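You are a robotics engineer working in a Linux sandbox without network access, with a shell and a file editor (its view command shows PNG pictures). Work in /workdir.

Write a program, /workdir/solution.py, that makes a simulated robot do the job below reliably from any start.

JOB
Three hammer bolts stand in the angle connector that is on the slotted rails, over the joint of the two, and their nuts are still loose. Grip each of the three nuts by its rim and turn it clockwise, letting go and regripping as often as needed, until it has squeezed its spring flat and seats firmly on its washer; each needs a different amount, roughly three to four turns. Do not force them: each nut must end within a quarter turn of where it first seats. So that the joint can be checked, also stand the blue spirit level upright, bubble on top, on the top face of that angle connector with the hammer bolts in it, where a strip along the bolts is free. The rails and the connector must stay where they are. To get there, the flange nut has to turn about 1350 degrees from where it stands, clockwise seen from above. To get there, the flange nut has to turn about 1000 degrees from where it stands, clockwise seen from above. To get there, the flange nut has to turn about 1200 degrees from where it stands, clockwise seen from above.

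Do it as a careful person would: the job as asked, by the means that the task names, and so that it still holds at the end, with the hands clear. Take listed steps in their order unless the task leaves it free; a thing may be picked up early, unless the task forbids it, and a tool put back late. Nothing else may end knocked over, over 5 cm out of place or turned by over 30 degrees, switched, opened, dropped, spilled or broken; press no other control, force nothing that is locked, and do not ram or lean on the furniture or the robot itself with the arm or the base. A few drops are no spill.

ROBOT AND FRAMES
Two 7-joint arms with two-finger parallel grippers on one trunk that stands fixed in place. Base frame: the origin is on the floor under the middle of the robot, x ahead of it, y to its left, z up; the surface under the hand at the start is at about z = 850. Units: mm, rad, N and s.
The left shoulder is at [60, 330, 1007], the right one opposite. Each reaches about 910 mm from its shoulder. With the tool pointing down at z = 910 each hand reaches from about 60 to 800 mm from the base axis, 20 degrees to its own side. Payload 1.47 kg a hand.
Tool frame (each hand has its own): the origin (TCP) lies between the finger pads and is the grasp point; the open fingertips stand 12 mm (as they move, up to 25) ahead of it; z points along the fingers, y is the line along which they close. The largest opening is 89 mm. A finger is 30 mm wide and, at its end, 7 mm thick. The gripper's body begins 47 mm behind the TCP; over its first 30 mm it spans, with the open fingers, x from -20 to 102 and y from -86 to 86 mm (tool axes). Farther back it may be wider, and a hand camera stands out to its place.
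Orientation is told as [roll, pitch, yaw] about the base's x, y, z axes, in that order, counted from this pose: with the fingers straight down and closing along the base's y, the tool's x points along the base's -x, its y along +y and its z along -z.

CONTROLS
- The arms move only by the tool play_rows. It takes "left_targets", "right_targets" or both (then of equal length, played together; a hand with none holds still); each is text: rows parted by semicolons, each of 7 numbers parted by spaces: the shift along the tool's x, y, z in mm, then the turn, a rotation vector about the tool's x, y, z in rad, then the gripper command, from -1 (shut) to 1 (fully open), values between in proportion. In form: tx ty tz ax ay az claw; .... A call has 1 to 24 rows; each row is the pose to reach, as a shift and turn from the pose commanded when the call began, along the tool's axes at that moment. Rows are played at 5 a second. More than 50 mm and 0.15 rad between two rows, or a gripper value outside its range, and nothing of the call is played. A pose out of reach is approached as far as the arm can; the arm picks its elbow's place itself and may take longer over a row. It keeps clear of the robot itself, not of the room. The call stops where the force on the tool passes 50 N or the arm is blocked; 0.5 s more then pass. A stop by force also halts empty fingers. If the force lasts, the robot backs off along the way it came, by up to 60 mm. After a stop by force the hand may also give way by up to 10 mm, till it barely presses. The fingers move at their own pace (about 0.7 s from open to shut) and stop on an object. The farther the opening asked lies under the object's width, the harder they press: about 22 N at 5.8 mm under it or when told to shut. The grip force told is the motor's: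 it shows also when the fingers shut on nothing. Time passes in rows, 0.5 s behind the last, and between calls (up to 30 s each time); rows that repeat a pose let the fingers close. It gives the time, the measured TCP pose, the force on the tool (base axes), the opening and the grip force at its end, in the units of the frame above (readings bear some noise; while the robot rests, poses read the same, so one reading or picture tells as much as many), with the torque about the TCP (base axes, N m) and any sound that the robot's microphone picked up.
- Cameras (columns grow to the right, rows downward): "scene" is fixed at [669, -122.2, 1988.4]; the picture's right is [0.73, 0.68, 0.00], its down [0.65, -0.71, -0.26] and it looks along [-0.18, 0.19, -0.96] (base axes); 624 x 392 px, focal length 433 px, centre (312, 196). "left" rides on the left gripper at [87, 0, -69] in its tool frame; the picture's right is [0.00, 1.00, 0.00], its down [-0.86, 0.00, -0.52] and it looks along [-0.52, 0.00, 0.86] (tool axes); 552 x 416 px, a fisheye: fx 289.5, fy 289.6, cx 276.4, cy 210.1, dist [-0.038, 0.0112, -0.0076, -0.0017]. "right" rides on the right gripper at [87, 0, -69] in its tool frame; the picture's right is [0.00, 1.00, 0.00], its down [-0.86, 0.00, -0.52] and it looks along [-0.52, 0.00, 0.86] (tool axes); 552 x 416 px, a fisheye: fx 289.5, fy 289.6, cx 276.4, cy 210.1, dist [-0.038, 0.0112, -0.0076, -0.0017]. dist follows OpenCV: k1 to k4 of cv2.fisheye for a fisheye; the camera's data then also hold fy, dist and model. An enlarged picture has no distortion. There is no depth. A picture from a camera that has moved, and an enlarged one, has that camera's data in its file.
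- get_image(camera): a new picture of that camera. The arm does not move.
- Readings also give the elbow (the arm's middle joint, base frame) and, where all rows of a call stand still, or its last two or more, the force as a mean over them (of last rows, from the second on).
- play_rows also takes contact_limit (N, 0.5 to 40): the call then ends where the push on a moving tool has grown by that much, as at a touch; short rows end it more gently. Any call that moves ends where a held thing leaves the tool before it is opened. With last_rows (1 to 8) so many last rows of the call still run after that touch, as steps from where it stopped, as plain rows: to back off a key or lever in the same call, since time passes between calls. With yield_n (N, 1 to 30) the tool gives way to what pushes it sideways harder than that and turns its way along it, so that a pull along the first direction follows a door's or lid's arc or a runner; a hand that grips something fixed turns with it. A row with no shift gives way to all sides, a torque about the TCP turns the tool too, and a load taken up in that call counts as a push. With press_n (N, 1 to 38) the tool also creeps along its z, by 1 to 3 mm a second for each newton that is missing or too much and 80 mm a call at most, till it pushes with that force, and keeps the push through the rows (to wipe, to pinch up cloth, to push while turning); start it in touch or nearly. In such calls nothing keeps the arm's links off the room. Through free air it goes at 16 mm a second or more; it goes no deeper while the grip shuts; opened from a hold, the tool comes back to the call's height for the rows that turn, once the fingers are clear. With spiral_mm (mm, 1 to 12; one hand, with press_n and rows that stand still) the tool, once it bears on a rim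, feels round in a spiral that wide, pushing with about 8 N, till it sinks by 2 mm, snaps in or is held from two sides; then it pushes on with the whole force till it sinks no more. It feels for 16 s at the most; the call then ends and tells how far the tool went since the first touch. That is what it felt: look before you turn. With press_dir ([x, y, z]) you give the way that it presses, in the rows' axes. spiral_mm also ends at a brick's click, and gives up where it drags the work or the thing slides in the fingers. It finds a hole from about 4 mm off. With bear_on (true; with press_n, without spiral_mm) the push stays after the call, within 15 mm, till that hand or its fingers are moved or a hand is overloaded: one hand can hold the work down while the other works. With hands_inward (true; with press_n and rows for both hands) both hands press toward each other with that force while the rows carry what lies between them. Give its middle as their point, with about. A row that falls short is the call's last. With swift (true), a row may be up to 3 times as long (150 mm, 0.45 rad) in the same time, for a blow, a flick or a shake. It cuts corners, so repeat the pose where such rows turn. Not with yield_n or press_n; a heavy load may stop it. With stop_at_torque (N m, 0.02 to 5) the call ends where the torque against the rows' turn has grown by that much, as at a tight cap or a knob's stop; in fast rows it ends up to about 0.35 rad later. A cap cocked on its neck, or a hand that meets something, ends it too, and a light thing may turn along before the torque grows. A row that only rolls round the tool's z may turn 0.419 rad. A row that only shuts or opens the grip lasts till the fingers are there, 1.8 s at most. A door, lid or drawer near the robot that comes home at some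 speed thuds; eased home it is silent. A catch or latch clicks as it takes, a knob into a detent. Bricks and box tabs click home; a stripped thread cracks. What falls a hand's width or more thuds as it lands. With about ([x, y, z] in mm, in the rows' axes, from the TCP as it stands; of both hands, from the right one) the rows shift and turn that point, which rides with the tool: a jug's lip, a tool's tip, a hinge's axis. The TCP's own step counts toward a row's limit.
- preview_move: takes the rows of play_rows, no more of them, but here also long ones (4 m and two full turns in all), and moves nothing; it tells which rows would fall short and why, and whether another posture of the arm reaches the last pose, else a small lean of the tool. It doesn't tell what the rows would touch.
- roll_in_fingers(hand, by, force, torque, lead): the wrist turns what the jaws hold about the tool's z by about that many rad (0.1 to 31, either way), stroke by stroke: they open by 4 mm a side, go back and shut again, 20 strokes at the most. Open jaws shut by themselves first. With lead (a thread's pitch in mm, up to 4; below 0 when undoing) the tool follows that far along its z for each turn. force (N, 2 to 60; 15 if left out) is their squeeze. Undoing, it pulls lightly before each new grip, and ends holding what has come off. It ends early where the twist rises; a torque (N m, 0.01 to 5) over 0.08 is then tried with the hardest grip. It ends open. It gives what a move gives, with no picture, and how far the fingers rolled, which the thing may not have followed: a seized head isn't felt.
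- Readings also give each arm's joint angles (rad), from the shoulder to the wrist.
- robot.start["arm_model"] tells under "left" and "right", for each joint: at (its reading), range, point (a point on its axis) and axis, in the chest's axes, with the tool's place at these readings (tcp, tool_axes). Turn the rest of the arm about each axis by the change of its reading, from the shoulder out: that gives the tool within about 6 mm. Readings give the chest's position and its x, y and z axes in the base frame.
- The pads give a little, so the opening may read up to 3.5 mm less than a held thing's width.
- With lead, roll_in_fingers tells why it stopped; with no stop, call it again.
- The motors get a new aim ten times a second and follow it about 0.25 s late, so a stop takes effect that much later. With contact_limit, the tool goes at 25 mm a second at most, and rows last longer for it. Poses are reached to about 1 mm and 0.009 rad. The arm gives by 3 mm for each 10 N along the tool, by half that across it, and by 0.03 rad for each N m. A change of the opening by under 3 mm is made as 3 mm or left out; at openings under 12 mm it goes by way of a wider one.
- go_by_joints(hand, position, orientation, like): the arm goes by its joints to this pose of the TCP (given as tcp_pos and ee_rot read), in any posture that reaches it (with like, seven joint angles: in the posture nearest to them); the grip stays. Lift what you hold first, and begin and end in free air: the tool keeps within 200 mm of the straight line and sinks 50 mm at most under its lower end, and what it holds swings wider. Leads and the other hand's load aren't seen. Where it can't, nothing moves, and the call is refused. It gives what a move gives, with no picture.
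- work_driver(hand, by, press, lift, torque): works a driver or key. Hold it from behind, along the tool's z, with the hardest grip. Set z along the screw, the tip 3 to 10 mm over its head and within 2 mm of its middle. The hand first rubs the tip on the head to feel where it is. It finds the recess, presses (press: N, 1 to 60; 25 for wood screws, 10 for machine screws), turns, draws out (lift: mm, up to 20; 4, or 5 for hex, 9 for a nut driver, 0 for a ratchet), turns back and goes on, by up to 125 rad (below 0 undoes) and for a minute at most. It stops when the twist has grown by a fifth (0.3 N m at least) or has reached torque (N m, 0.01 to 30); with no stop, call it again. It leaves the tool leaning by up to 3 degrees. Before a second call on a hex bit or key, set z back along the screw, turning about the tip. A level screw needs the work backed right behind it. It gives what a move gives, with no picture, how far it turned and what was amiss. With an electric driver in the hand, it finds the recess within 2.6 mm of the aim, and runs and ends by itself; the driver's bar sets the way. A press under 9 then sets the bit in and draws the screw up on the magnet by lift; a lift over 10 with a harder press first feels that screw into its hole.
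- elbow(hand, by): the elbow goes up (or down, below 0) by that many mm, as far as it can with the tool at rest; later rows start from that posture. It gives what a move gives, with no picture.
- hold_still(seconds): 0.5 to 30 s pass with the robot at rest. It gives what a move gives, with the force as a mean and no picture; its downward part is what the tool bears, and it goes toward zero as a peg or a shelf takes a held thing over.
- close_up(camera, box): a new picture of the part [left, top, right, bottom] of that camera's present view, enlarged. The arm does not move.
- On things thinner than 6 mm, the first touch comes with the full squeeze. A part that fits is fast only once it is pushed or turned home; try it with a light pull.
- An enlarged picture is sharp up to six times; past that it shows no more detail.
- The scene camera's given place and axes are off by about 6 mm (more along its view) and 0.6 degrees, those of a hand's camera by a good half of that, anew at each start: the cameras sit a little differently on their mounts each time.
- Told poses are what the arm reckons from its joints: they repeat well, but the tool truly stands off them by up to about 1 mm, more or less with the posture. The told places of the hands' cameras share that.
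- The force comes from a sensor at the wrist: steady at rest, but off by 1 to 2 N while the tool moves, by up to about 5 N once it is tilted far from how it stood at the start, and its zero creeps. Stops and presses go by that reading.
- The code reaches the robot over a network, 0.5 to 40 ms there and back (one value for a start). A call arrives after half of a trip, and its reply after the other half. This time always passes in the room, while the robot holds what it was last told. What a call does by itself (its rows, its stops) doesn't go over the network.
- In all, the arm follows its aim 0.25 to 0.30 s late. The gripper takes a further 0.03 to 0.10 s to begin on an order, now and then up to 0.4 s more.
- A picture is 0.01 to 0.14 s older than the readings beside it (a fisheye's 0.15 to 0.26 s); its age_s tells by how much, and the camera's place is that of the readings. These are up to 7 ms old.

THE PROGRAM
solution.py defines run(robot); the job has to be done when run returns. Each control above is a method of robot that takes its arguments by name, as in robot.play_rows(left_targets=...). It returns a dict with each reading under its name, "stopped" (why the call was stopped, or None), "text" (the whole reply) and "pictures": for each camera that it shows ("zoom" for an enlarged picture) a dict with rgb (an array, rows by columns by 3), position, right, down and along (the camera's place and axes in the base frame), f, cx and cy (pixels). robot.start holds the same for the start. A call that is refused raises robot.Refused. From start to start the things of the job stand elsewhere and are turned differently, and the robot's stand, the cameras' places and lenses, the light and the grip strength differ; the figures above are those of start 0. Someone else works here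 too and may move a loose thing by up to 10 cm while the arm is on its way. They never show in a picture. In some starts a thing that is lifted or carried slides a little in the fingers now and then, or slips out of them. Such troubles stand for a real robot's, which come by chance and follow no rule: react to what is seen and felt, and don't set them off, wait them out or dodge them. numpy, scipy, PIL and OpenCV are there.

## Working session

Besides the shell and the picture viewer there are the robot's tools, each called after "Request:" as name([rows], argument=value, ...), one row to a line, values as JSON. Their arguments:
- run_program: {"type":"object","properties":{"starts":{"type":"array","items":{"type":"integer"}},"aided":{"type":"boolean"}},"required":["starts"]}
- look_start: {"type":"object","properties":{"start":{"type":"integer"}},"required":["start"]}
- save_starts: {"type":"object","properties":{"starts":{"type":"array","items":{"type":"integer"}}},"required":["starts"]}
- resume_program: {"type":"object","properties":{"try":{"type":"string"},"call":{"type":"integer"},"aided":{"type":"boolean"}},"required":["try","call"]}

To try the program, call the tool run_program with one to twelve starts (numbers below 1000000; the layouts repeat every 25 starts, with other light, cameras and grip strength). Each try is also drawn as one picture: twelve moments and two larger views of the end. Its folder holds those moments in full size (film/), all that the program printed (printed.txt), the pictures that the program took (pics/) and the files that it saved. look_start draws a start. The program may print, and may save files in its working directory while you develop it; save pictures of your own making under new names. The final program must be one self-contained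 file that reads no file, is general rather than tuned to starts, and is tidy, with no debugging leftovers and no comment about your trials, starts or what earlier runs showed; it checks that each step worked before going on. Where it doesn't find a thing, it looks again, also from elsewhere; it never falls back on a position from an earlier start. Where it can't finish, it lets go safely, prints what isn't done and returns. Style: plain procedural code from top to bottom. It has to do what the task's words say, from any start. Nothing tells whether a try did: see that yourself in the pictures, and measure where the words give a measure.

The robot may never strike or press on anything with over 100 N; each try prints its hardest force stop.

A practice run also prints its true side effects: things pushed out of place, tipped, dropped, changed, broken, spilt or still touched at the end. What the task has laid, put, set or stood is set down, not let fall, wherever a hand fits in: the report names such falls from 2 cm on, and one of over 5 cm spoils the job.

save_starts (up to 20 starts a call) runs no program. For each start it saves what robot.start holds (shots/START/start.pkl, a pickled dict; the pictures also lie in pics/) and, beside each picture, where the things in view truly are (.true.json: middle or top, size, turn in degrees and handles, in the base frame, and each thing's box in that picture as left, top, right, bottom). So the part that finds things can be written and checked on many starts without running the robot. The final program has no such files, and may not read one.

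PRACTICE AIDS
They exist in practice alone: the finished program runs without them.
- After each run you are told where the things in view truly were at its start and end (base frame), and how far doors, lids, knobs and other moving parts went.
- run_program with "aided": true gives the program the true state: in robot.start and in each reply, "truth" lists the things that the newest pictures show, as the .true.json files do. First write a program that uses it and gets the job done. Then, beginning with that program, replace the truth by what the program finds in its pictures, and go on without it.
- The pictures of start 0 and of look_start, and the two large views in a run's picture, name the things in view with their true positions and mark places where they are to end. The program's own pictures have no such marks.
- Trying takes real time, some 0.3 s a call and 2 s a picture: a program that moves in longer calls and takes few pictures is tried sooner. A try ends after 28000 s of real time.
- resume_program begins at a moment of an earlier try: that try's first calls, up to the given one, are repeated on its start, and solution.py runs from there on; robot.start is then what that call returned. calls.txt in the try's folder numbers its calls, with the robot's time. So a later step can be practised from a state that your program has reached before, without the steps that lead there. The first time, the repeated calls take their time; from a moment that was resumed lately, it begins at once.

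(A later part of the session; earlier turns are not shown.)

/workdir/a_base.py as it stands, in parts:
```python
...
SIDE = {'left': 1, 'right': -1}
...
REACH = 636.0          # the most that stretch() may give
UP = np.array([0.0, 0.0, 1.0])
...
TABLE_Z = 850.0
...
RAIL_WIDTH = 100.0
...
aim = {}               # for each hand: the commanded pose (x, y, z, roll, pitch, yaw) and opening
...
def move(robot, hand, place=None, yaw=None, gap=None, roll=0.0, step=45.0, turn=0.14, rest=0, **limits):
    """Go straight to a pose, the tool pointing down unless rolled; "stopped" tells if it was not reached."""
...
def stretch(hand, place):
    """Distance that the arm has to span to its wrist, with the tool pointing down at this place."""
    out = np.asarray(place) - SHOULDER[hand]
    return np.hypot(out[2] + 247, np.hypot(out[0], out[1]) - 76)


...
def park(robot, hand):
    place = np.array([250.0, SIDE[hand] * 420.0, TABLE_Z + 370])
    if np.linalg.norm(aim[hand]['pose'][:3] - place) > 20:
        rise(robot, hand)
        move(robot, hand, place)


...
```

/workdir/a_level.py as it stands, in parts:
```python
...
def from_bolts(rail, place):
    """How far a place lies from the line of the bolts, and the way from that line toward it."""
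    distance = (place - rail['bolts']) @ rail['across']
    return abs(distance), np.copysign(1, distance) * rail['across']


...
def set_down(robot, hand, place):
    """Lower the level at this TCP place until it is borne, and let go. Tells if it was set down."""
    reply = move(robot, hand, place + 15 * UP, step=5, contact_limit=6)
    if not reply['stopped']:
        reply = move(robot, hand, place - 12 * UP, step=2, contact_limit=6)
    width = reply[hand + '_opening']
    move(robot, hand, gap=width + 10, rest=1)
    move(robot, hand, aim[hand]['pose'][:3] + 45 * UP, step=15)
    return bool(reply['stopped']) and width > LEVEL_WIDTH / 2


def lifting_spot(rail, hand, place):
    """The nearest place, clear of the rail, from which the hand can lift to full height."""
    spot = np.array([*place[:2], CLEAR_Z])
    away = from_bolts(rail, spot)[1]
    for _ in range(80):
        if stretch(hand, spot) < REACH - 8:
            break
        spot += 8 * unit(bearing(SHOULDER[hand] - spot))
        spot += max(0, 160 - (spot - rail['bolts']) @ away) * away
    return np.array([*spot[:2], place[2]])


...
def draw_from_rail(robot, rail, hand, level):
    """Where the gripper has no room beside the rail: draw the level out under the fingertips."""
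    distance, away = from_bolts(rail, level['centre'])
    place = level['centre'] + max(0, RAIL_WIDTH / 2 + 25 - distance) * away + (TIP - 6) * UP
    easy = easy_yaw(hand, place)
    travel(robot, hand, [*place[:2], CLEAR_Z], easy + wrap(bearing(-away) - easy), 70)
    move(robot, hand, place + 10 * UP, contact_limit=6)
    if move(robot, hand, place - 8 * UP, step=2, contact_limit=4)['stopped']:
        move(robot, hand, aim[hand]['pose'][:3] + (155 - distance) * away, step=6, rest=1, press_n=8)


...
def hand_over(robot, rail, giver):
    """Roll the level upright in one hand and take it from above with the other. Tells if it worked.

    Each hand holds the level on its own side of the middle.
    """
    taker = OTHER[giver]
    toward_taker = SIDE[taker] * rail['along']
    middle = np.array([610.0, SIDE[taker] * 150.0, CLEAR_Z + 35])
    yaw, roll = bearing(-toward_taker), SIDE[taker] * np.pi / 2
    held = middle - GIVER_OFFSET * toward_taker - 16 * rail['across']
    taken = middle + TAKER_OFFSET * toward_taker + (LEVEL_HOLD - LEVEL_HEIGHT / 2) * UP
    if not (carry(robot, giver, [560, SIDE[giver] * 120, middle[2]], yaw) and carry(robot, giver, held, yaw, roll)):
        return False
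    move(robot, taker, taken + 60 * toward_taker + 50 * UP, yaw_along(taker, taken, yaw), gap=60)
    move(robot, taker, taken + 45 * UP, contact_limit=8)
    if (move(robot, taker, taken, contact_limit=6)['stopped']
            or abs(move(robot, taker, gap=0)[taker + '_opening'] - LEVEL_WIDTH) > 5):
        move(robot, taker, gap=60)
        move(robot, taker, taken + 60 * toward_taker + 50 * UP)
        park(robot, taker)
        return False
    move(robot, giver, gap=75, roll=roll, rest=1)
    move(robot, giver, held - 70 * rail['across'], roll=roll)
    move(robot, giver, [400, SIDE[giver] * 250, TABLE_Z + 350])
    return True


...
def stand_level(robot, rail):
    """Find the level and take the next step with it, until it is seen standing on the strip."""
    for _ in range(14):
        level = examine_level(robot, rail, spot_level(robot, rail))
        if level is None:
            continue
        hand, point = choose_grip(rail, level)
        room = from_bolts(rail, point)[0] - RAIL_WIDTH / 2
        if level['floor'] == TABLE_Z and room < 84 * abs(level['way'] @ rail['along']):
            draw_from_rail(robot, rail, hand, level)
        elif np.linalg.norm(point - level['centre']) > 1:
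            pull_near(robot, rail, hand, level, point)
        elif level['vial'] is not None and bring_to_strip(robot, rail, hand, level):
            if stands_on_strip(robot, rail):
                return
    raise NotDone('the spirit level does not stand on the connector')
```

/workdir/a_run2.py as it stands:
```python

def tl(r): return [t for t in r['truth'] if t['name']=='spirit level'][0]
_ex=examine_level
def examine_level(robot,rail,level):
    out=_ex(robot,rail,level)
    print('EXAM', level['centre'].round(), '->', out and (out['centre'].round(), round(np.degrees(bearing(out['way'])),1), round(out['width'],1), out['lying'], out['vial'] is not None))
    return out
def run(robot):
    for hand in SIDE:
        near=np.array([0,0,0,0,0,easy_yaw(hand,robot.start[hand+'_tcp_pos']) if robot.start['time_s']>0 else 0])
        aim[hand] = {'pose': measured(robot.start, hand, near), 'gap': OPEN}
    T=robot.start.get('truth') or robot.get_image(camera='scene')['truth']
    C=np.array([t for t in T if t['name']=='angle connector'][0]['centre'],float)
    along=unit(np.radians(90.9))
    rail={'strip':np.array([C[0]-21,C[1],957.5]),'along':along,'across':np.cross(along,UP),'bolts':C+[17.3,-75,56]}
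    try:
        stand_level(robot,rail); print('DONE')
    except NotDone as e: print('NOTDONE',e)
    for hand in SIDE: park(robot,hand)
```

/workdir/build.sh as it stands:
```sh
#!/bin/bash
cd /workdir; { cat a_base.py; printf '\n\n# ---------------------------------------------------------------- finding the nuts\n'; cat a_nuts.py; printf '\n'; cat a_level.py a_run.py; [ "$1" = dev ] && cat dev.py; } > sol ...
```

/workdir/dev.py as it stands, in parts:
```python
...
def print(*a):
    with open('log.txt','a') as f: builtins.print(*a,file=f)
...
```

```bash
cd /workdir && cat > steps.py <<'E'
import sys,glob,re
# condensed view: one line per change of step, with the level's true pose
pat=sys.argv[1]
for d in sorted(glob.glob('runs/'+pat)):
    print('==',d); last=None
    for l in open(d+'/log.txt'):
        l=l.rstrip()
        if not l.startswith('  .'):
            print('   ',re.sub(r'np\.\w+\(|array\(|\)','',l)[:170]); continue
        m=re.match(r'  \. ([\d.]+) (\S+) ([lr]) p (.*?) r (.*?) F (.*?) T (.*?) o (\S+) \[.*?\] \[(.*?)\] ?(.*)',l)
        if not m: continue
        t,tag,h,p,r,F,T,o,L,st=m.groups()
        tag=tag.replace('stand_level/','').replace('bring_to_strip/','B/')
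        big=max(abs(float(x)) for x in F.split())>7
        if any(k in tag for k in('park','examine','spot')) and not st and not big: continue
        key='/'.join(tag.split('/')[:2]) if tag.startswith('B/') else tag.split('/')[0]
        if key!=last or st or big: print('  ',t,tag,h,'p',p,'F',F,'o',o,L,st[15:60])
        last=key
E
python steps.py '020_start9' ; python steps.py '020_start2[12]'
```

```text
== runs/020_start9
    EXAM [604. -45. 875.] -> ([602., -35., 902.], 86.7, 23.2, np.False_, True
   11.4 B/lift_level/grip_level/travel r p 548.7 -73.6 1054.8 F 0.0 -0.1 0.3 o 46.4 (601, -37, 876, 87, 0) 
   24.1 B/carry r p 589.8 -24.8 1054.7 F -0.5 -0.6 -4.7 o 21.9 (590, -27, 1044, 90, 0) 
   25.3 B/carry r p 543.3 14.5 1059.5 F 0.0 -0.3 -0.2 o 29.7 (556, -25, 861, 92, 90) 
    DROPPED at [ 589.  -25. 1056.] goal [ 413.  123. 1070.] [([556.0, -25.0, 861.0], 92.0, 90]
    EXAM [554. -31. 875.] -> ([555., -26., 872.], 91.6, 50.8, np.True_, True
   37.9 draw_from_rail/travel l p 555.2 -25.9 1055.2 F -0.2 0.1 -0.2 o 69.9 (556, -25, 861, 92, 90) 
   47.2 draw_from_rail l p 555.7 -25.9 889.1 F -0.2 0.3 1.3 o 69.9 (556, -25, 861, 92, 90) 10 (left hand): the force on the tool changed
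    EXAM [603. -35. 875.] -> ([605., -27., 872.], 89.3, 50.8, np.True_, True
   61.8 B/lift_level/grip_level/travel r p 547.7 -64.6 1055.5 F 0.1 -0.2 0.1 o 75.9 (605, -29, 861, 89, 90) 
   74.0 B/lift_level/carry/carry r p 612.9 -27.3 910.1 F -0.2 -0.3 -0.1 o 0.0 (613, -66, 861, 91, 90) 1 (right hand): the held thing left the tool;
    EXAM [611. -72. 875.] -> ([613., -63., 872.], 90.7, 50.9, np.True_, True
   99.2 B/lift_level/carry/carry r p 613.0 -27.5 1054.5 F -0.1 -0.2 0.1 o 0.0 (623, -68, 861, 91, 90) 6 (right hand): the held thing left the tool;
    EXAM [621. -72. 875.] -> ([623., -65., 872.], 90.6, 51.0, np.True_, True
   132.6 B/lift_level/put_back/set_down r p 617.6 -34.8 877.1 F 0.3 -0.3 -2.0 o 52.1 (618, -72, 861, 91, 90) 11 (right hand): the force on the tool change
    EXAM [615. -77. 875.] -> ([618., -69., 872.], 91.3, 51.0, np.True_, True
   164.0 B/hand_over/carry/carry r p 573.3 -98.3 1082.0 F 0.2 -0.5 -3.7 o 52.1 (600, -71, 1061, -135, 90) 
   189.2 B/carry/carry l p 412.6 151.0 1069.9 F -0.2 0.0 0.6 o 21.9 (414, 125, 1054, -89, 1) 
   192.2 B/set_down l p 412.4 151.3 1010.5 F -0.2 -0.1 0.3 o 21.9 (414, 126, 994, -89, 1) 
   194.7 B/set_down l p 413.0 150.9 999.3 F -0.4 0.4 0.4 o 21.9 (415, 125, 984, -89, 0) 10 (left hand): the force on the tool changed
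    EXAM [413. 123. 958.] -> ([ 415.,  124., 1010.], 91.2, 23.8, np.False_, True
    DONE
== runs/020_start21
    EXAM [729. 130. 875.] -> ([723., 148., 902.], 143.4, 21.8, np.False_, True
   10.8 B/lift_level/grip_level/travel l p 656.2 166.2 1054.3 F -0.1 -0.1 -0.1 o 45.9 (724, 145, 876, -36, 0) 
   27.6 B/carry l p 550.4 168.3 1060.0 F 0.0 -0.3 -4.6 o 22.1 (550, 166, 1047, -89, 0) 
   28.9 B/carry l p 491.0 170.3 1065.3 F -0.1 0.0 0.1 o 29.6 (582, 167, 861, -88, 90) 
    DROPPED at [ 550.  168. 1062.] goal [ 413.  173. 1070.] [([582.0, 167.0, 861.0], -88.0, 90]
    EXAM [582. 152. 875.] -> ([582., 170., 872.], 92.0, 51.8, np.True_, True
   38.5 draw_from_rail/travel l p 582.9 170.7 1054.4 F -0.2 0.0 0.1 o 70.0 (582, 167, 861, -88, 90) 
   47.4 draw_from_rail l p 582.4 169.6 890.5 F -0.2 0.0 0.5 o 70.0 (582, 167, 861, -88, 90) 8 (left hand): the force on the tool changed
   48.9 draw_from_rail l p 605.6 169.2 890.3 F -3.5 0.1 7.6 o 70.7 (603, 167, 861, -87, 90) 
    EXAM [603. 157. 875.] -> ([603., 170., 872.], 93.2, 51.6, np.True_, True
   57.3 B/lift_level/grip_level/travel l p 543.8 175.8 1055.2 F -0.2 0.0 0.4 o 76.2 (603, 167, 861, -87, 90) 
   70.3 B/hand_over/carry/carry l p 560.9 120.2 1089.7 F 0.2 0.1 -4.7 o 52.0 (561, 82, 1073, -89, 90) 
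   92.9 B/carry/carry r p 437.4 106.0 1073.8 F 0.0 -0.1 -0.3 o 22.1 (437, 131, 1061, -89, 0) 
   96.1 B/put_back/carry/carry r p 612.7 -30.3 1073.0 F -0.2 0.5 -0.2 o 22.1 (612, -6, 1061, -89, 0) 
   107.3 B/put_back/set_down r p 614.0 -30.5 888.3 F 0.1 -0.1 -0.3 o 22.1 (614, -6, 876, -89, 0) 12 (right hand): the force on the tool change
    EXAM [617. -23. 875.] -> ([616.,  -4., 902.], 90.8, 23.8, np.False_, True
   125.6 B/lift_level/grip_level/travel l p 555.5 31.6 1054.6 F -0.2 0.0 -0.1 o 46.2 (614, -6, 876, -89, 0) 
   139.5 B/carry/carry l p 412.9 173.1 1069.4 F -0.2 -0.1 -4.0 o 22.1 (412, 172, 1058, -89, 0) 
   142.4 B/set_down l p 413.0 173.5 1010.5 F -0.2 -0.1 -4.2 o 22.1 (413, 172, 999, -89, 0) 
   145.1 B/set_down l p 413.0 173.6 995.1 F -0.5 -0.2 -2.7 o 22.1 (413, 172, 984, -89, 0) 11 (left hand): the force on the tool changed
    EXAM [413. 173. 958.] -> ([ 414.,  175., 1010.], 90.7, 25.0, np.False_, True
    DONE
== runs/020_start22
    EXAM [639. -42. 875.] -> ([636., -37., 902.], 116.6, 24.3, np.False_, True
   11.7 B/lift_level/grip_level/travel r p 583.5 -70.9 1055.7 F -0.1 -0.4 0.0 o 45.5 (639, -35, 876, 117, 0) 
   23.7 B/lift_level/put_back/set_down r p 635.6 -37.5 909.5 F 0.3 0.4 -0.9 o 22.1 (636, -37, 876, 117, 0) 2 (right hand): the force on the tool changed
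    EXAM [636. -44. 875.] -> ([632., -41., 902.], 116.7, 24.3, np.False_, True
   50.6 B/lift_level/put_back/set_down r p 631.8 -40.3 908.6 F 0.5 0.3 -1.6 o 22.1 (631, -39, 876, 117, 0) 2 (right hand): the force on the tool changed
    EXAM [632. -46. 875.] -> ([629., -42., 902.], 116.5, 24.6, np.False_, True
   75.7 B/carry r p 511.3 42.9 1062.9 F 0.2 -0.6 -4.2 o 22.1 (511, 44, 1051, 91, 0) 
    DROPPED at [ 511.   44. 1063.] goal [ 413.  123. 1070.] [([533.0, 45.0, 861.0], 90.0, 90]
    EXAM [530.  36. 875.] -> ([521.,  41., 872.], 89.5, 73.6, np.True_, True
   89.0 draw_from_rail/travel l p 526.3 41.0 1055.0 F 0.0 -0.1 -0.1 o 70.0 (533, 45, 861, 90, 90) 
   97.9 draw_from_rail l p 526.4 40.4 890.3 F 0.0 0.0 0.6 o 70.0 (533, 45, 861, 90, 90) 8 (left hand): the force on the tool changed
    EXAM [611.  34. 875.] -> ([611.,  38., 872.], 87.2, 51.5, np.True_, True
   113.0 B/lift_level/grip_level/travel l p 555.8 64.0 1054.3 F -0.1 -0.2 -0.1 o 75.6 (613, 42, 861, 87, 90) 
   126.2 B/hand_over/carry/carry l p 560.4 120.6 1089.3 F 0.2 0.1 -4.0 o 52.1 (562, 90, 1073, 91, 90) 
   128.7 B/hand_over/carry/carry l p 581.1 -24.0 1089.5 F -0.1 -0.2 0.2 o 0.0 (635, -30, 861, 94, 90) 10 (left hand): the held thing left the tool;
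    EXAM [633. -39. 875.] -> ([630., -33., 872.], 94.3, 51.5, np.True_, True
   137.4 B/lift_level/grip_level/travel r p 578.0 -67.8 1054.0 F 0.1 -0.1 0.0 o 75.9 (635, -30, 861, 94, 90) 
   151.3 B/hand_over/carry/carry r p 559.8 -119.5 1091.0 F -0.1 -0.2 -4.2 o 52.1 (560, -81, 1074, 91, 90) 
   153.7 B/hand_over/carry/carry r p 578.7 6.4 1090.4 F -0.4 0.1 0.8 o 0.0 (599, 17, 861, 84, 90) 9 (right hand): the held thing left the tool;
    EXAM [597.   8. 875.] -> ([598.,  13., 872.], 83.9, 51.6, np.True_, True
   162.7 B/lift_level/grip_level/travel l p 543.4 39.9 1054.1 F 0.3 -0.3 0.3 o 75.9 (599, 17, 861, 84, 90) 
   176.6 B/hand_over/carry/carry l p 560.0 119.7 1089.8 F 0.3 0.0 -3.9 o 52.1 (561, 89, 1073, 91, 90) 
   178.4 B/hand_over/carry/carry l p 572.4 33.9 1090.7 F 0.0 -0.1 0.1 o 0.0 (575, 34, 861, 98, 90) 6 (left hand): the held thing left the tool; 
    EXAM [573.  25. 875.] -> ([575.,  31., 872.], 97.4, 51.2, np.True_, True
   188.1 draw_from_rail/travel l p 574.1 31.7 1053.1 F 0.4 0.2 0.4 o 69.6 (575, 34, 861, 98, 90) 
   196.9 draw_from_rail l p 574.7 30.5 890.3 F 0.5 0.1 0.9 o 69.6 (575, 34, 861, 98, 90) 8 (left hand): the force on the tool changed
   198.9 draw_from_rail l p 606.3 30.3 890.2 F -3.3 0.6 7.7 o 70.3 (604, 34, 861, 95, 90) 
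    EXAM [602.  25. 875.] -> ([603.,  29., 872.], 94.8, 51.2, np.True_, True
   211.6 B/lift_level/grip_level/travel l p 600.1 64.9 1055.4 F 0.2 -0.2 0.0 o 75.6 (604, 34, 861, 95, 90) 
   224.9 B/hand_over/carry/carry l p 559.2 121.2 1087.9 F -0.2 -0.1 -4.5 o 52.1 (560, 92, 1073, 91, 90) 
   248.1 B/carry/carry r p 412.9 93.8 1068.9 F -0.2 -0.3 0.2 o 22.1 (412, 129, 1057, 91, 1) 
   251.9 B/set_down r p 412.3 95.0 1009.9 F 0.0 -0.3 0.4 o 22.1 (411, 130, 998, 91, 1) 
   255.1 B/set_down r p 412.5 95.3 995.5 F 0.0 0.6 0.5 o 22.1 (412, 130, 984, 91, 0) 13 (right hand): the force on the tool change
    EXAM [413. 123. 958.] -> ([ 413.,  126., 1010.], 90.7, 25.1, np.False_, True
    DONE
```

```bash
cd /workdir && f() { cut -c1-250 | sed 's/stand_level.//; s/bring_to_strip/B/; s/\[700, 1050, 850\]//; s/stopped in //' | cut -c1-190; }; sed -n '6,19p' runs/020_start22/log.txt | f; echo ...; grep -A16 ' 164.0 ' runs/020_start9/log.txt | f; echo ...; grep -B7 -A2 ' 74.0 ' runs/020_start9/log.txt | f;  echo ...; grep -B4 -A2 ' 132.6 ' runs/020_start9/log.txt | f
```

```text
EXAM [639. -42. 875.] -> (array([636., -37., 902.]), np.float64(116.6), np.float64(24.3), np.False_, True)
  . 11.7 B/lift_level/grip_level/travel r p 583.5 -70.9 1055.7 r 0.00 0.00 -1.10 F -0.1 -0.4 0.0 T 0.05 0.00 0.01 o 45.5  [(639, -35, 876, 117, 0)] 
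  . 12.7 B/lift_level/grip_level/travel r p 572.7 -68.6 1055.6 r 0.00 0.00 -1.10 F -0.1 -0.3 0.2 T 0.05 -0.02 0.00 o 45.5  [(639, -35, 876, 117, 0)] 
  . 14.9 B/lift_level/grip_level r p 635.4 -36.6 939.1 r 0.00 0.00 -1.10 F 0.0 -0.1 0.1 T 0.02 0.00 -0.01 o 45.5  [(639, -35, 876, 117, 0)] 
  . 17.4 B/lift_level/grip_level r p 635.6 -37.0 888.1 r -0.00 0.00 -1.10 F -0.2 0.0 0.2 T 0.01 -0.03 0.01 o 45.5  [(639, -35, 876, 117, 0)] 
  . 19.0 B/lift_level/grip_level r p 635.6 -37.0 888.5 r 0.00 0.00 -1.10 F -0.8 -0.6 2.3 T 0.06 -0.01 0.01 o 22.1  [(635, -37, 876, 117, 0)] 
  . 19.8 B/lift_level/carry/carry r p 635.9 -37.2 909.6 r 0.00 0.00 -1.10 F 0.5 0.3 0.7 T 0.06 -0.06 -0.01 o 23.1  [(637, -36, 876, 117, 0)] 
  . B/lift_level/hangs_well hold_still {'seconds': 0.5} [(636, -37, 876, 117, 0)]
  . B/lift_level/put_back hold_still {'seconds': 0.5} [(636, -37, 876, 117, 0)]
  . 22.6 B/lift_level/put_back/carry/carry r p 635.6 -37.5 909.5 r 0.00 0.00 -1.10 F -0.8 -0.3 2.6 T 0.04 -0.11 -0.03 o 22.1  [(636, -37, 876, 117, 0)] 
  . 23.7 B/lift_level/put_back/set_down r p 635.6 -37.5 909.5 r 0.00 0.00 -1.10 F 0.3 0.4 -0.9 T 0.07 -0.12 -0.01 o 22.1  [(636, -37, 876, 117, 0)] row 2 (right hand): the force on the tool 
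  . 24.9 B/lift_level/put_back/set_down r p 635.6 -37.5 909.5 r 0.00 0.00 -1.10 F -0.3 -0.1 0.2 T 0.02 -0.04 0.00 o 31.7  [(636, -37, 876, 117, 0)] 
  . 26.3 B/lift_level/put_back/set_down r p 635.6 -37.7 954.2 r 0.00 0.00 -1.10 F 0.0 -0.1 -0.1 T 0.01 0.00 0.00 o 31.7  [(636, -37, 876, 117, 0)] 
  . 27.6 spot_level/park/rise r p 635.5 -36.6 1055.8 r 0.00 0.00 -1.10 F -0.1 -0.4 0.6 T 0.06 -0.01 0.00 o 31.7  [(636, -37, 876, 117, 0)] 
...
  . 164.0 B/hand_over/carry/carry r p 573.3 -98.3 1082.0 r 0.00 0.00 -2.35 F 0.2 -0.5 -3.7 T -0.04 0.14 0.00 o 52.1  [(600, -71, 1061, -135, 90)] 
  . 166.1 B/hand_over/carry/carry r p 559.7 -119.1 1091.0 r 0.00 0.00 -1.57 F 0.8 0.0 -3.7 T -0.17 0.11 0.00 o 52.1  [(559, -81, 1070, -90, 90)] 
  . 170.7 B/hand_over/carry/carry r p 595.4 114.3 1090.4 r 1.57 0.00 -1.56 F 2.4 0.4 -2.9 T -0.18 0.28 -0.06 o 52.1  [(616, 153, 1090, -92, 0)] 
  . 174.4 B/hand_over l p 607.3 237.5 1154.1 r -0.00 -0.00 1.59 F -0.3 -0.1 0.4 T 0.01 -0.06 -0.01 o 59.7  [(615, 153, 1090, -92, 0)] 
  . 178.2 B/hand_over l p 609.6 177.7 1148.7 r -0.00 -0.00 1.59 F -0.1 0.0 0.6 T -0.02 -0.02 0.00 o 59.7  [(615, 153, 1090, -92, 0)] 
  . 180.6 B/hand_over l p 609.2 178.0 1101.7 r 0.00 -0.00 1.59 F 0.0 0.1 0.4 T -0.01 -0.02 -0.01 o 59.7  [(615, 153, 1090, -92, 0)] 
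  . 181.3 B/hand_over l p 610.0 179.3 1101.7 r -0.00 0.00 1.59 F 1.8 1.3 0.4 T 0.13 -0.10 -0.20 o 21.9  [(611, 154, 1090, -89, 0)] 
  . 182.5 B/hand_over r p 595.1 114.4 1091.7 r 1.57 -0.00 -1.56 F 2.5 0.4 1.1 T -0.02 0.18 -0.06 o 74.8  [(610, 153, 1088, -89, 0)] 
  . 183.6 B/hand_over r p 524.9 113.9 1091.6 r 1.57 -0.00 -1.56 F 2.9 0.5 1.2 T -0.02 0.20 -0.07 o 74.8  [(610, 153, 1088, -89, 0)] 
  . 186.5 B/hand_over r p 398.8 -249.4 1200.9 r 0.01 0.01 -1.55 F 0.3 -0.6 0.2 T 0.09 0.07 0.01 o 74.8  [(610, 153, 1088, -89, 0)] 
  . 189.2 B/carry/carry l p 412.6 151.0 1069.9 r 0.00 -0.00 1.59 F -0.2 0.0 0.6 T 0.10 -0.02 -0.01 o 21.9  [(414, 125, 1054, -89, 1)] 
  . 192.2 B/set_down l p 412.4 151.3 1010.5 r 0.00 -0.00 1.59 F -0.2 -0.1 0.3 T 0.13 -0.03 0.00 o 21.9  [(414, 126, 994, -89, 1)] 
  . 194.7 B/set_down l p 413.0 150.9 999.3 r 0.00 0.01 1.59 F -0.4 0.4 0.4 T -0.29 -0.05 -0.02 o 21.9  [(415, 125, 984, -89, 0)] row 10 (left hand): the force on the tool changed
  . 196.4 B/set_down l p 412.5 150.9 998.2 r -0.00 -0.01 1.59 F -0.6 0.0 0.5 T 0.00 -0.10 -0.01 o 31.6  [(415, 125, 984, -89, 0)] 
  . 197.8 B/set_down l p 412.1 150.9 1042.8 r -0.00 -0.01 1.59 F -0.4 -0.1 0.3 T 0.01 -0.06 -0.02 o 31.6  [(415, 125, 984, -89, 0)] 
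  . 200.3 stands_on_strip/examine_level/examine_level/travel/park r p 251.1 -418.8 1220.9 r -0.00 -0.00 -1.55 F 0.2 -0.5 0.3 T 0.07 0.05 0.00 o 74.8  [(415, 125, 984, -89, 0)] 
  . 201.1 stands_on_strip/examine_level/examine_level/travel/rise l p 411.9 151.1 1054.7 r -0.00 -0.00 1.59 F -0.2 -0.1 0.2 T 0.00 -0.04 -0.01 o 31.6  [(415, 125, 984, -89, 0)] 
...
  . 64.9 B/lift_level/grip_level r p 605.4 8.1 928.9 r 0.00 -0.00 1.56 F 0.2 -0.2 -0.1 T 0.02 0.04 0.00 o 75.9  [(605, -29, 861, 89, 90)] 
  . 68.2 B/lift_level/grip_level r p 605.3 7.7 876.2 r 0.00 0.01 1.56 F 0.2 -0.2 0.0 T 0.02 0.03 0.01 o 75.9  [(605, -29, 861, 89, 90)] 
  . 69.5 B/lift_level/grip_level r p 605.2 7.6 876.1 r 0.00 0.00 1.56 F 0.4 0.3 0.0 T 0.01 0.09 -0.16 o 52.1  [(605, -29, 861, 89, 90)] 
  . 70.4 B/lift_level/carry/carry r p 605.4 7.1 895.2 r 0.00 -0.00 1.56 F 0.2 -0.2 -3.9 T 0.17 0.04 0.00 o 52.1  [(605, -30, 880, 89, 90)] 
  . B/lift_level/hangs_well hold_still {'seconds': 0.5} [(605, -30, 881, 89, 90)]
  . 72.2 B/lift_level/carry/carry r p 605.7 7.3 895.7 r 0.00 0.00 1.58 F -0.2 -0.2 -3.9 T 0.17 -0.01 0.00 o 52.1  [(606, -30, 881, 90, 90)] 
  . 73.2 B/lift_level/carry/carry r p 613.5 -26.8 899.9 r -0.00 0.00 1.58 F -0.3 -0.1 0.2 T 0.02 -0.03 0.00 o 52.1  [(613, -66, 861, 91, 90)] 
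  . 74.0 B/lift_level/carry/carry r p 612.9 -27.3 910.1 r 0.00 -0.00 1.58 F -0.2 -0.3 -0.1 T 0.03 -0.02 0.00 o 0.0  [(613, -66, 861, 91, 90)] row 1 (right hand): the held thing left the tool
  . B/lift_level/put_back hold_still {'seconds': 0.5} [(613, -66, 861, 91, 90)]
  . 76.6 spot_level/park/rise r p 612.3 -27.3 1054.9 r -0.00 -0.00 1.58 F 0.1 -0.3 0.0 T 0.03 0.01 0.00 o 0.0  [(613, -66, 861, 91, 90)] 
...
  . B/lift_level/put_back hold_still {'seconds': 0.5} [(617, -72, 1026, 91, 90)]
  . 122.6 B/lift_level/put_back/carry/carry r p 616.5 -34.5 1042.0 r -0.01 0.00 1.59 F 0.2 -0.4 -4.0 T 0.19 0.05 0.00 o 52.1  [(617, -71, 1026, 91, 90)] 
  . 127.9 B/lift_level/put_back/set_down r p 617.5 -34.7 925.2 r -0.01 0.00 1.59 F 0.1 -0.1 -3.7 T 0.16 0.03 0.00 o 52.1  [(618, -72, 909, 91, 90)] 
  . 129.9 B/lift_level/put_back/set_down r p 616.7 -34.2 891.2 r -0.01 0.00 1.59 F 0.0 -0.3 -4.1 T 0.20 0.02 0.00 o 52.1  [(617, -71, 875, 91, 90)] 
  . 132.6 B/lift_level/put_back/set_down r p 617.6 -34.8 877.1 r -0.00 0.00 1.59 F 0.3 -0.3 -2.0 T 0.18 0.08 0.01 o 52.1  [(618, -72, 861, 91, 90)] row 11 (right hand): the force on the tool
  . 133.6 B/lift_level/put_back/set_down r p 617.6 -34.8 877.2 r -0.00 0.00 1.59 F 0.0 -0.2 0.4 T 0.02 0.00 0.00 o 61.6  [(618, -72, 861, 91, 90)] 
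  . 134.9 B/lift_level/put_back/set_down r p 616.7 -34.5 921.8 r -0.00 0.00 1.59 F -0.1 -0.2 0.3 T 0.02 0.00 0.00 o 61.6  [(618, -72, 861, 91, 90)] 
```

```bash
cd /workdir && for s in 5 13 20 24 30; do python steps.py "020_start$s" | grep -E "==|DROP|EXAM|draw|pull|put_back|hand_over|left the" | cut -c1-150; done
```

```text
== runs/020_start5
    EXAM [631.  31. 875.] -> ([630.,  36., 902.], 91.6, 24.0, np.False_, True
    DROPPED at [ 443.   64. 1065.] goal [ 363.   73. 1070.] [([444.0, 65.0, 976.0], -89.0, 0]
    EXAM [444.  60. 982.] -> ([ 446.,   63., 1010.], 90.6, 22.8, np.False_, True
   47.4 B/lift_level/put_back/set_down l p 446.5 63.9 1016.6 F 0.4 -0.1 -2.1 o 21.9 (447, 65, 976, -90, 0) 2 (left hand): the force on the tool change
    EXAM [447.  59. 982.] -> ([ 449.,   63., 1010.], 90.2, 22.9, np.False_, True
    EXAM [363.  73. 958.] -> ([ 366.,   73., 1010.], 90.0, 24.0, np.False_, True
== runs/020_start13
    EXAM [590. 257. 875.] -> ([600., 276., 902.], 115.4, 22.3, np.False_, True
    DROPPED at [ 536.  235. 1059.] goal [ 363.  123. 1070.] [([537.0, 233.0, 876.0], -89.0, 0]
    EXAM [529. 214. 875.] -> ([540., 235., 902.], 90.0, 21.0, np.False_, True
    EXAM [363. 123. 958.] -> ([ 366.,  122., 1010.], 90.0, 23.0, np.False_, True
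== runs/020_start20
    EXAM [729. 210. 875.] -> ([736., 216., 902.], 62.9, 24.2, np.False_, True
    DROPPED at [ 455.  139. 1068.] goal [ 413.  123. 1070.] [([622.0, 133.0, 861.0], -89.0, 90]
    EXAM [625. 128. 875.] -> ([630., 129., 872.], 90.9, 52.9, np.True_, True
   54.3 B/hand_over/carry/carry l p 577.3 114.5 1080.7 F -0.1 -0.1 -4.2 o 52.0 (604, 90, 1063, 137, 89) 
    EXAM [413. 123. 958.] -> ([ 419.,  117., 1010.], 90.5, 24.2, np.False_, True
== runs/020_start24
    EXAM [595. -34. 875.] -> ([603., -40., 902.], 98.2, 22.9, np.False_, True
    DROPPED at [ 485.   61. 1064.] goal [ 413.  123. 1070.] [([628.0, 43.0, 861.0], 82.0, 90]
    EXAM [625.  51. 875.] -> ([630.,  45., 872.], 82.1, 51.4, np.True_, True
   58.5 B/hand_over/carry/carry l p 572.9 96.9 1079.7 F 0.4 -0.1 -4.0 o 51.9 (597, 74, 1064, -44, 90) 
    EXAM [413. 123. 958.] -> ([ 415.,  128., 1010.], 90.7, 23.7, np.False_, True
== runs/020_start30
    EXAM [627.  32. 875.] -> ([631.,  40., 902.], 91.6, 23.0, np.False_, True
    DROPPED at [ 539.   55. 1060.] goal [ 363.   73. 1070.] [([539.0, 53.0, 876.0], -89.0, 0]
    EXAM [537.  47. 875.] -> ([541.,  56., 902.], 91.3, 22.8, np.False_, True
    EXAM [363.  73. 958.] -> ([ 368.,   72., 1010.], 90.8, 23.6, np.False_, True
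```

```bash
cd /workdir && python - <<'E'
s=open('a_level.py').read()
s=s.replace("stretch(hand, spot) < REACH - 8","stretch(hand, spot) < REACH - 18")
s=s.replace("""    move(robot, giver, [400, SIDE[giver] * 250, TABLE_Z + 350])
    return True""","""    move(robot, giver, [400, SIDE[giver] * 250, TABLE_Z + 350])
    park(robot, giver)
    return True""")
s=s.replace("(155 - distance) * away","(150 - distance) * away")
s=s.replace("""        room = from_bolts(rail, point)[0] - RAIL_WIDTH / 2
        if level['floor'] == TABLE_Z and room < 84 * abs(level['way'] @ rail['along']):""","""        room = from_bolts(rail, point)[0] - RAIL_WIDTH / 2
        needed = (90 if level['lying'] else 80) * abs(level['way'] @ rail['along'])
        if level['floor'] == TABLE_Z and room < needed:""")
s=s.replace("for _ in range(14):\n        level = examine_level","for _ in range(24):\n        level = examine_level")
s=s.replace("""    reply = move(robot, hand, place + 15 * UP, step=5, contact_limit=6)
""","""    reply = move(robot, hand, place + 12 * UP, step=5, contact_limit=6)
""")
open('a_level.py','w').write(s)
E
cat > a_drop.py <<'E'

# ---- dev: let the level fall once over the rail
_carry=carry; fault={'n':1}
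def carry(robot,hand,place=None,yaw=None,roll=0.0):
    rng=fault.setdefault('rng',np.random.default_rng(int(abs(robot.start['pictures']['scene']['position'][0])*1000)))
    if fault['n'] and sys._getframe(1).f_code.co_name=='bring_to_strip':
        fault['n']-=1
        a=aim[hand]['pose'][:3].copy(); g=np.array(place,float); u=(g-a)/np.linalg.norm(g-a)
        d=rng.uniform(-50,70)
        if d>0: p=g-d*u; q=g-max(0,d-60)*u
        else: move(robot,hand,g,step=30); p=g+(d+10)*UP; q=p-5*UP
        move(robot,hand,p,step=30)
        move(robot,hand,q,gap=26,step=25)
        r=move(robot,hand,rest=5)
        print('DROPPED at',p.round(),'goal',g.round(),[(t['centre'],t['yaw'],t['tilt']) for t in robot.get_image(camera='scene')['truth'] if t['name']=='spirit level'])
        return False
    return _carry(robot,hand,place,yaw,roll)
_pb=put_back
def put_back(robot,hand,place):
    if aim[hand]['gap']==0: _pb(robot,hand,place)
E
cat a_base.py a_level.py a_run2.py a_drop.py dev.py | sed 's/for _ in range(24):/for _ in range(8):/' > solution.py; python -c "import solution"
```

```text
(no output)
```

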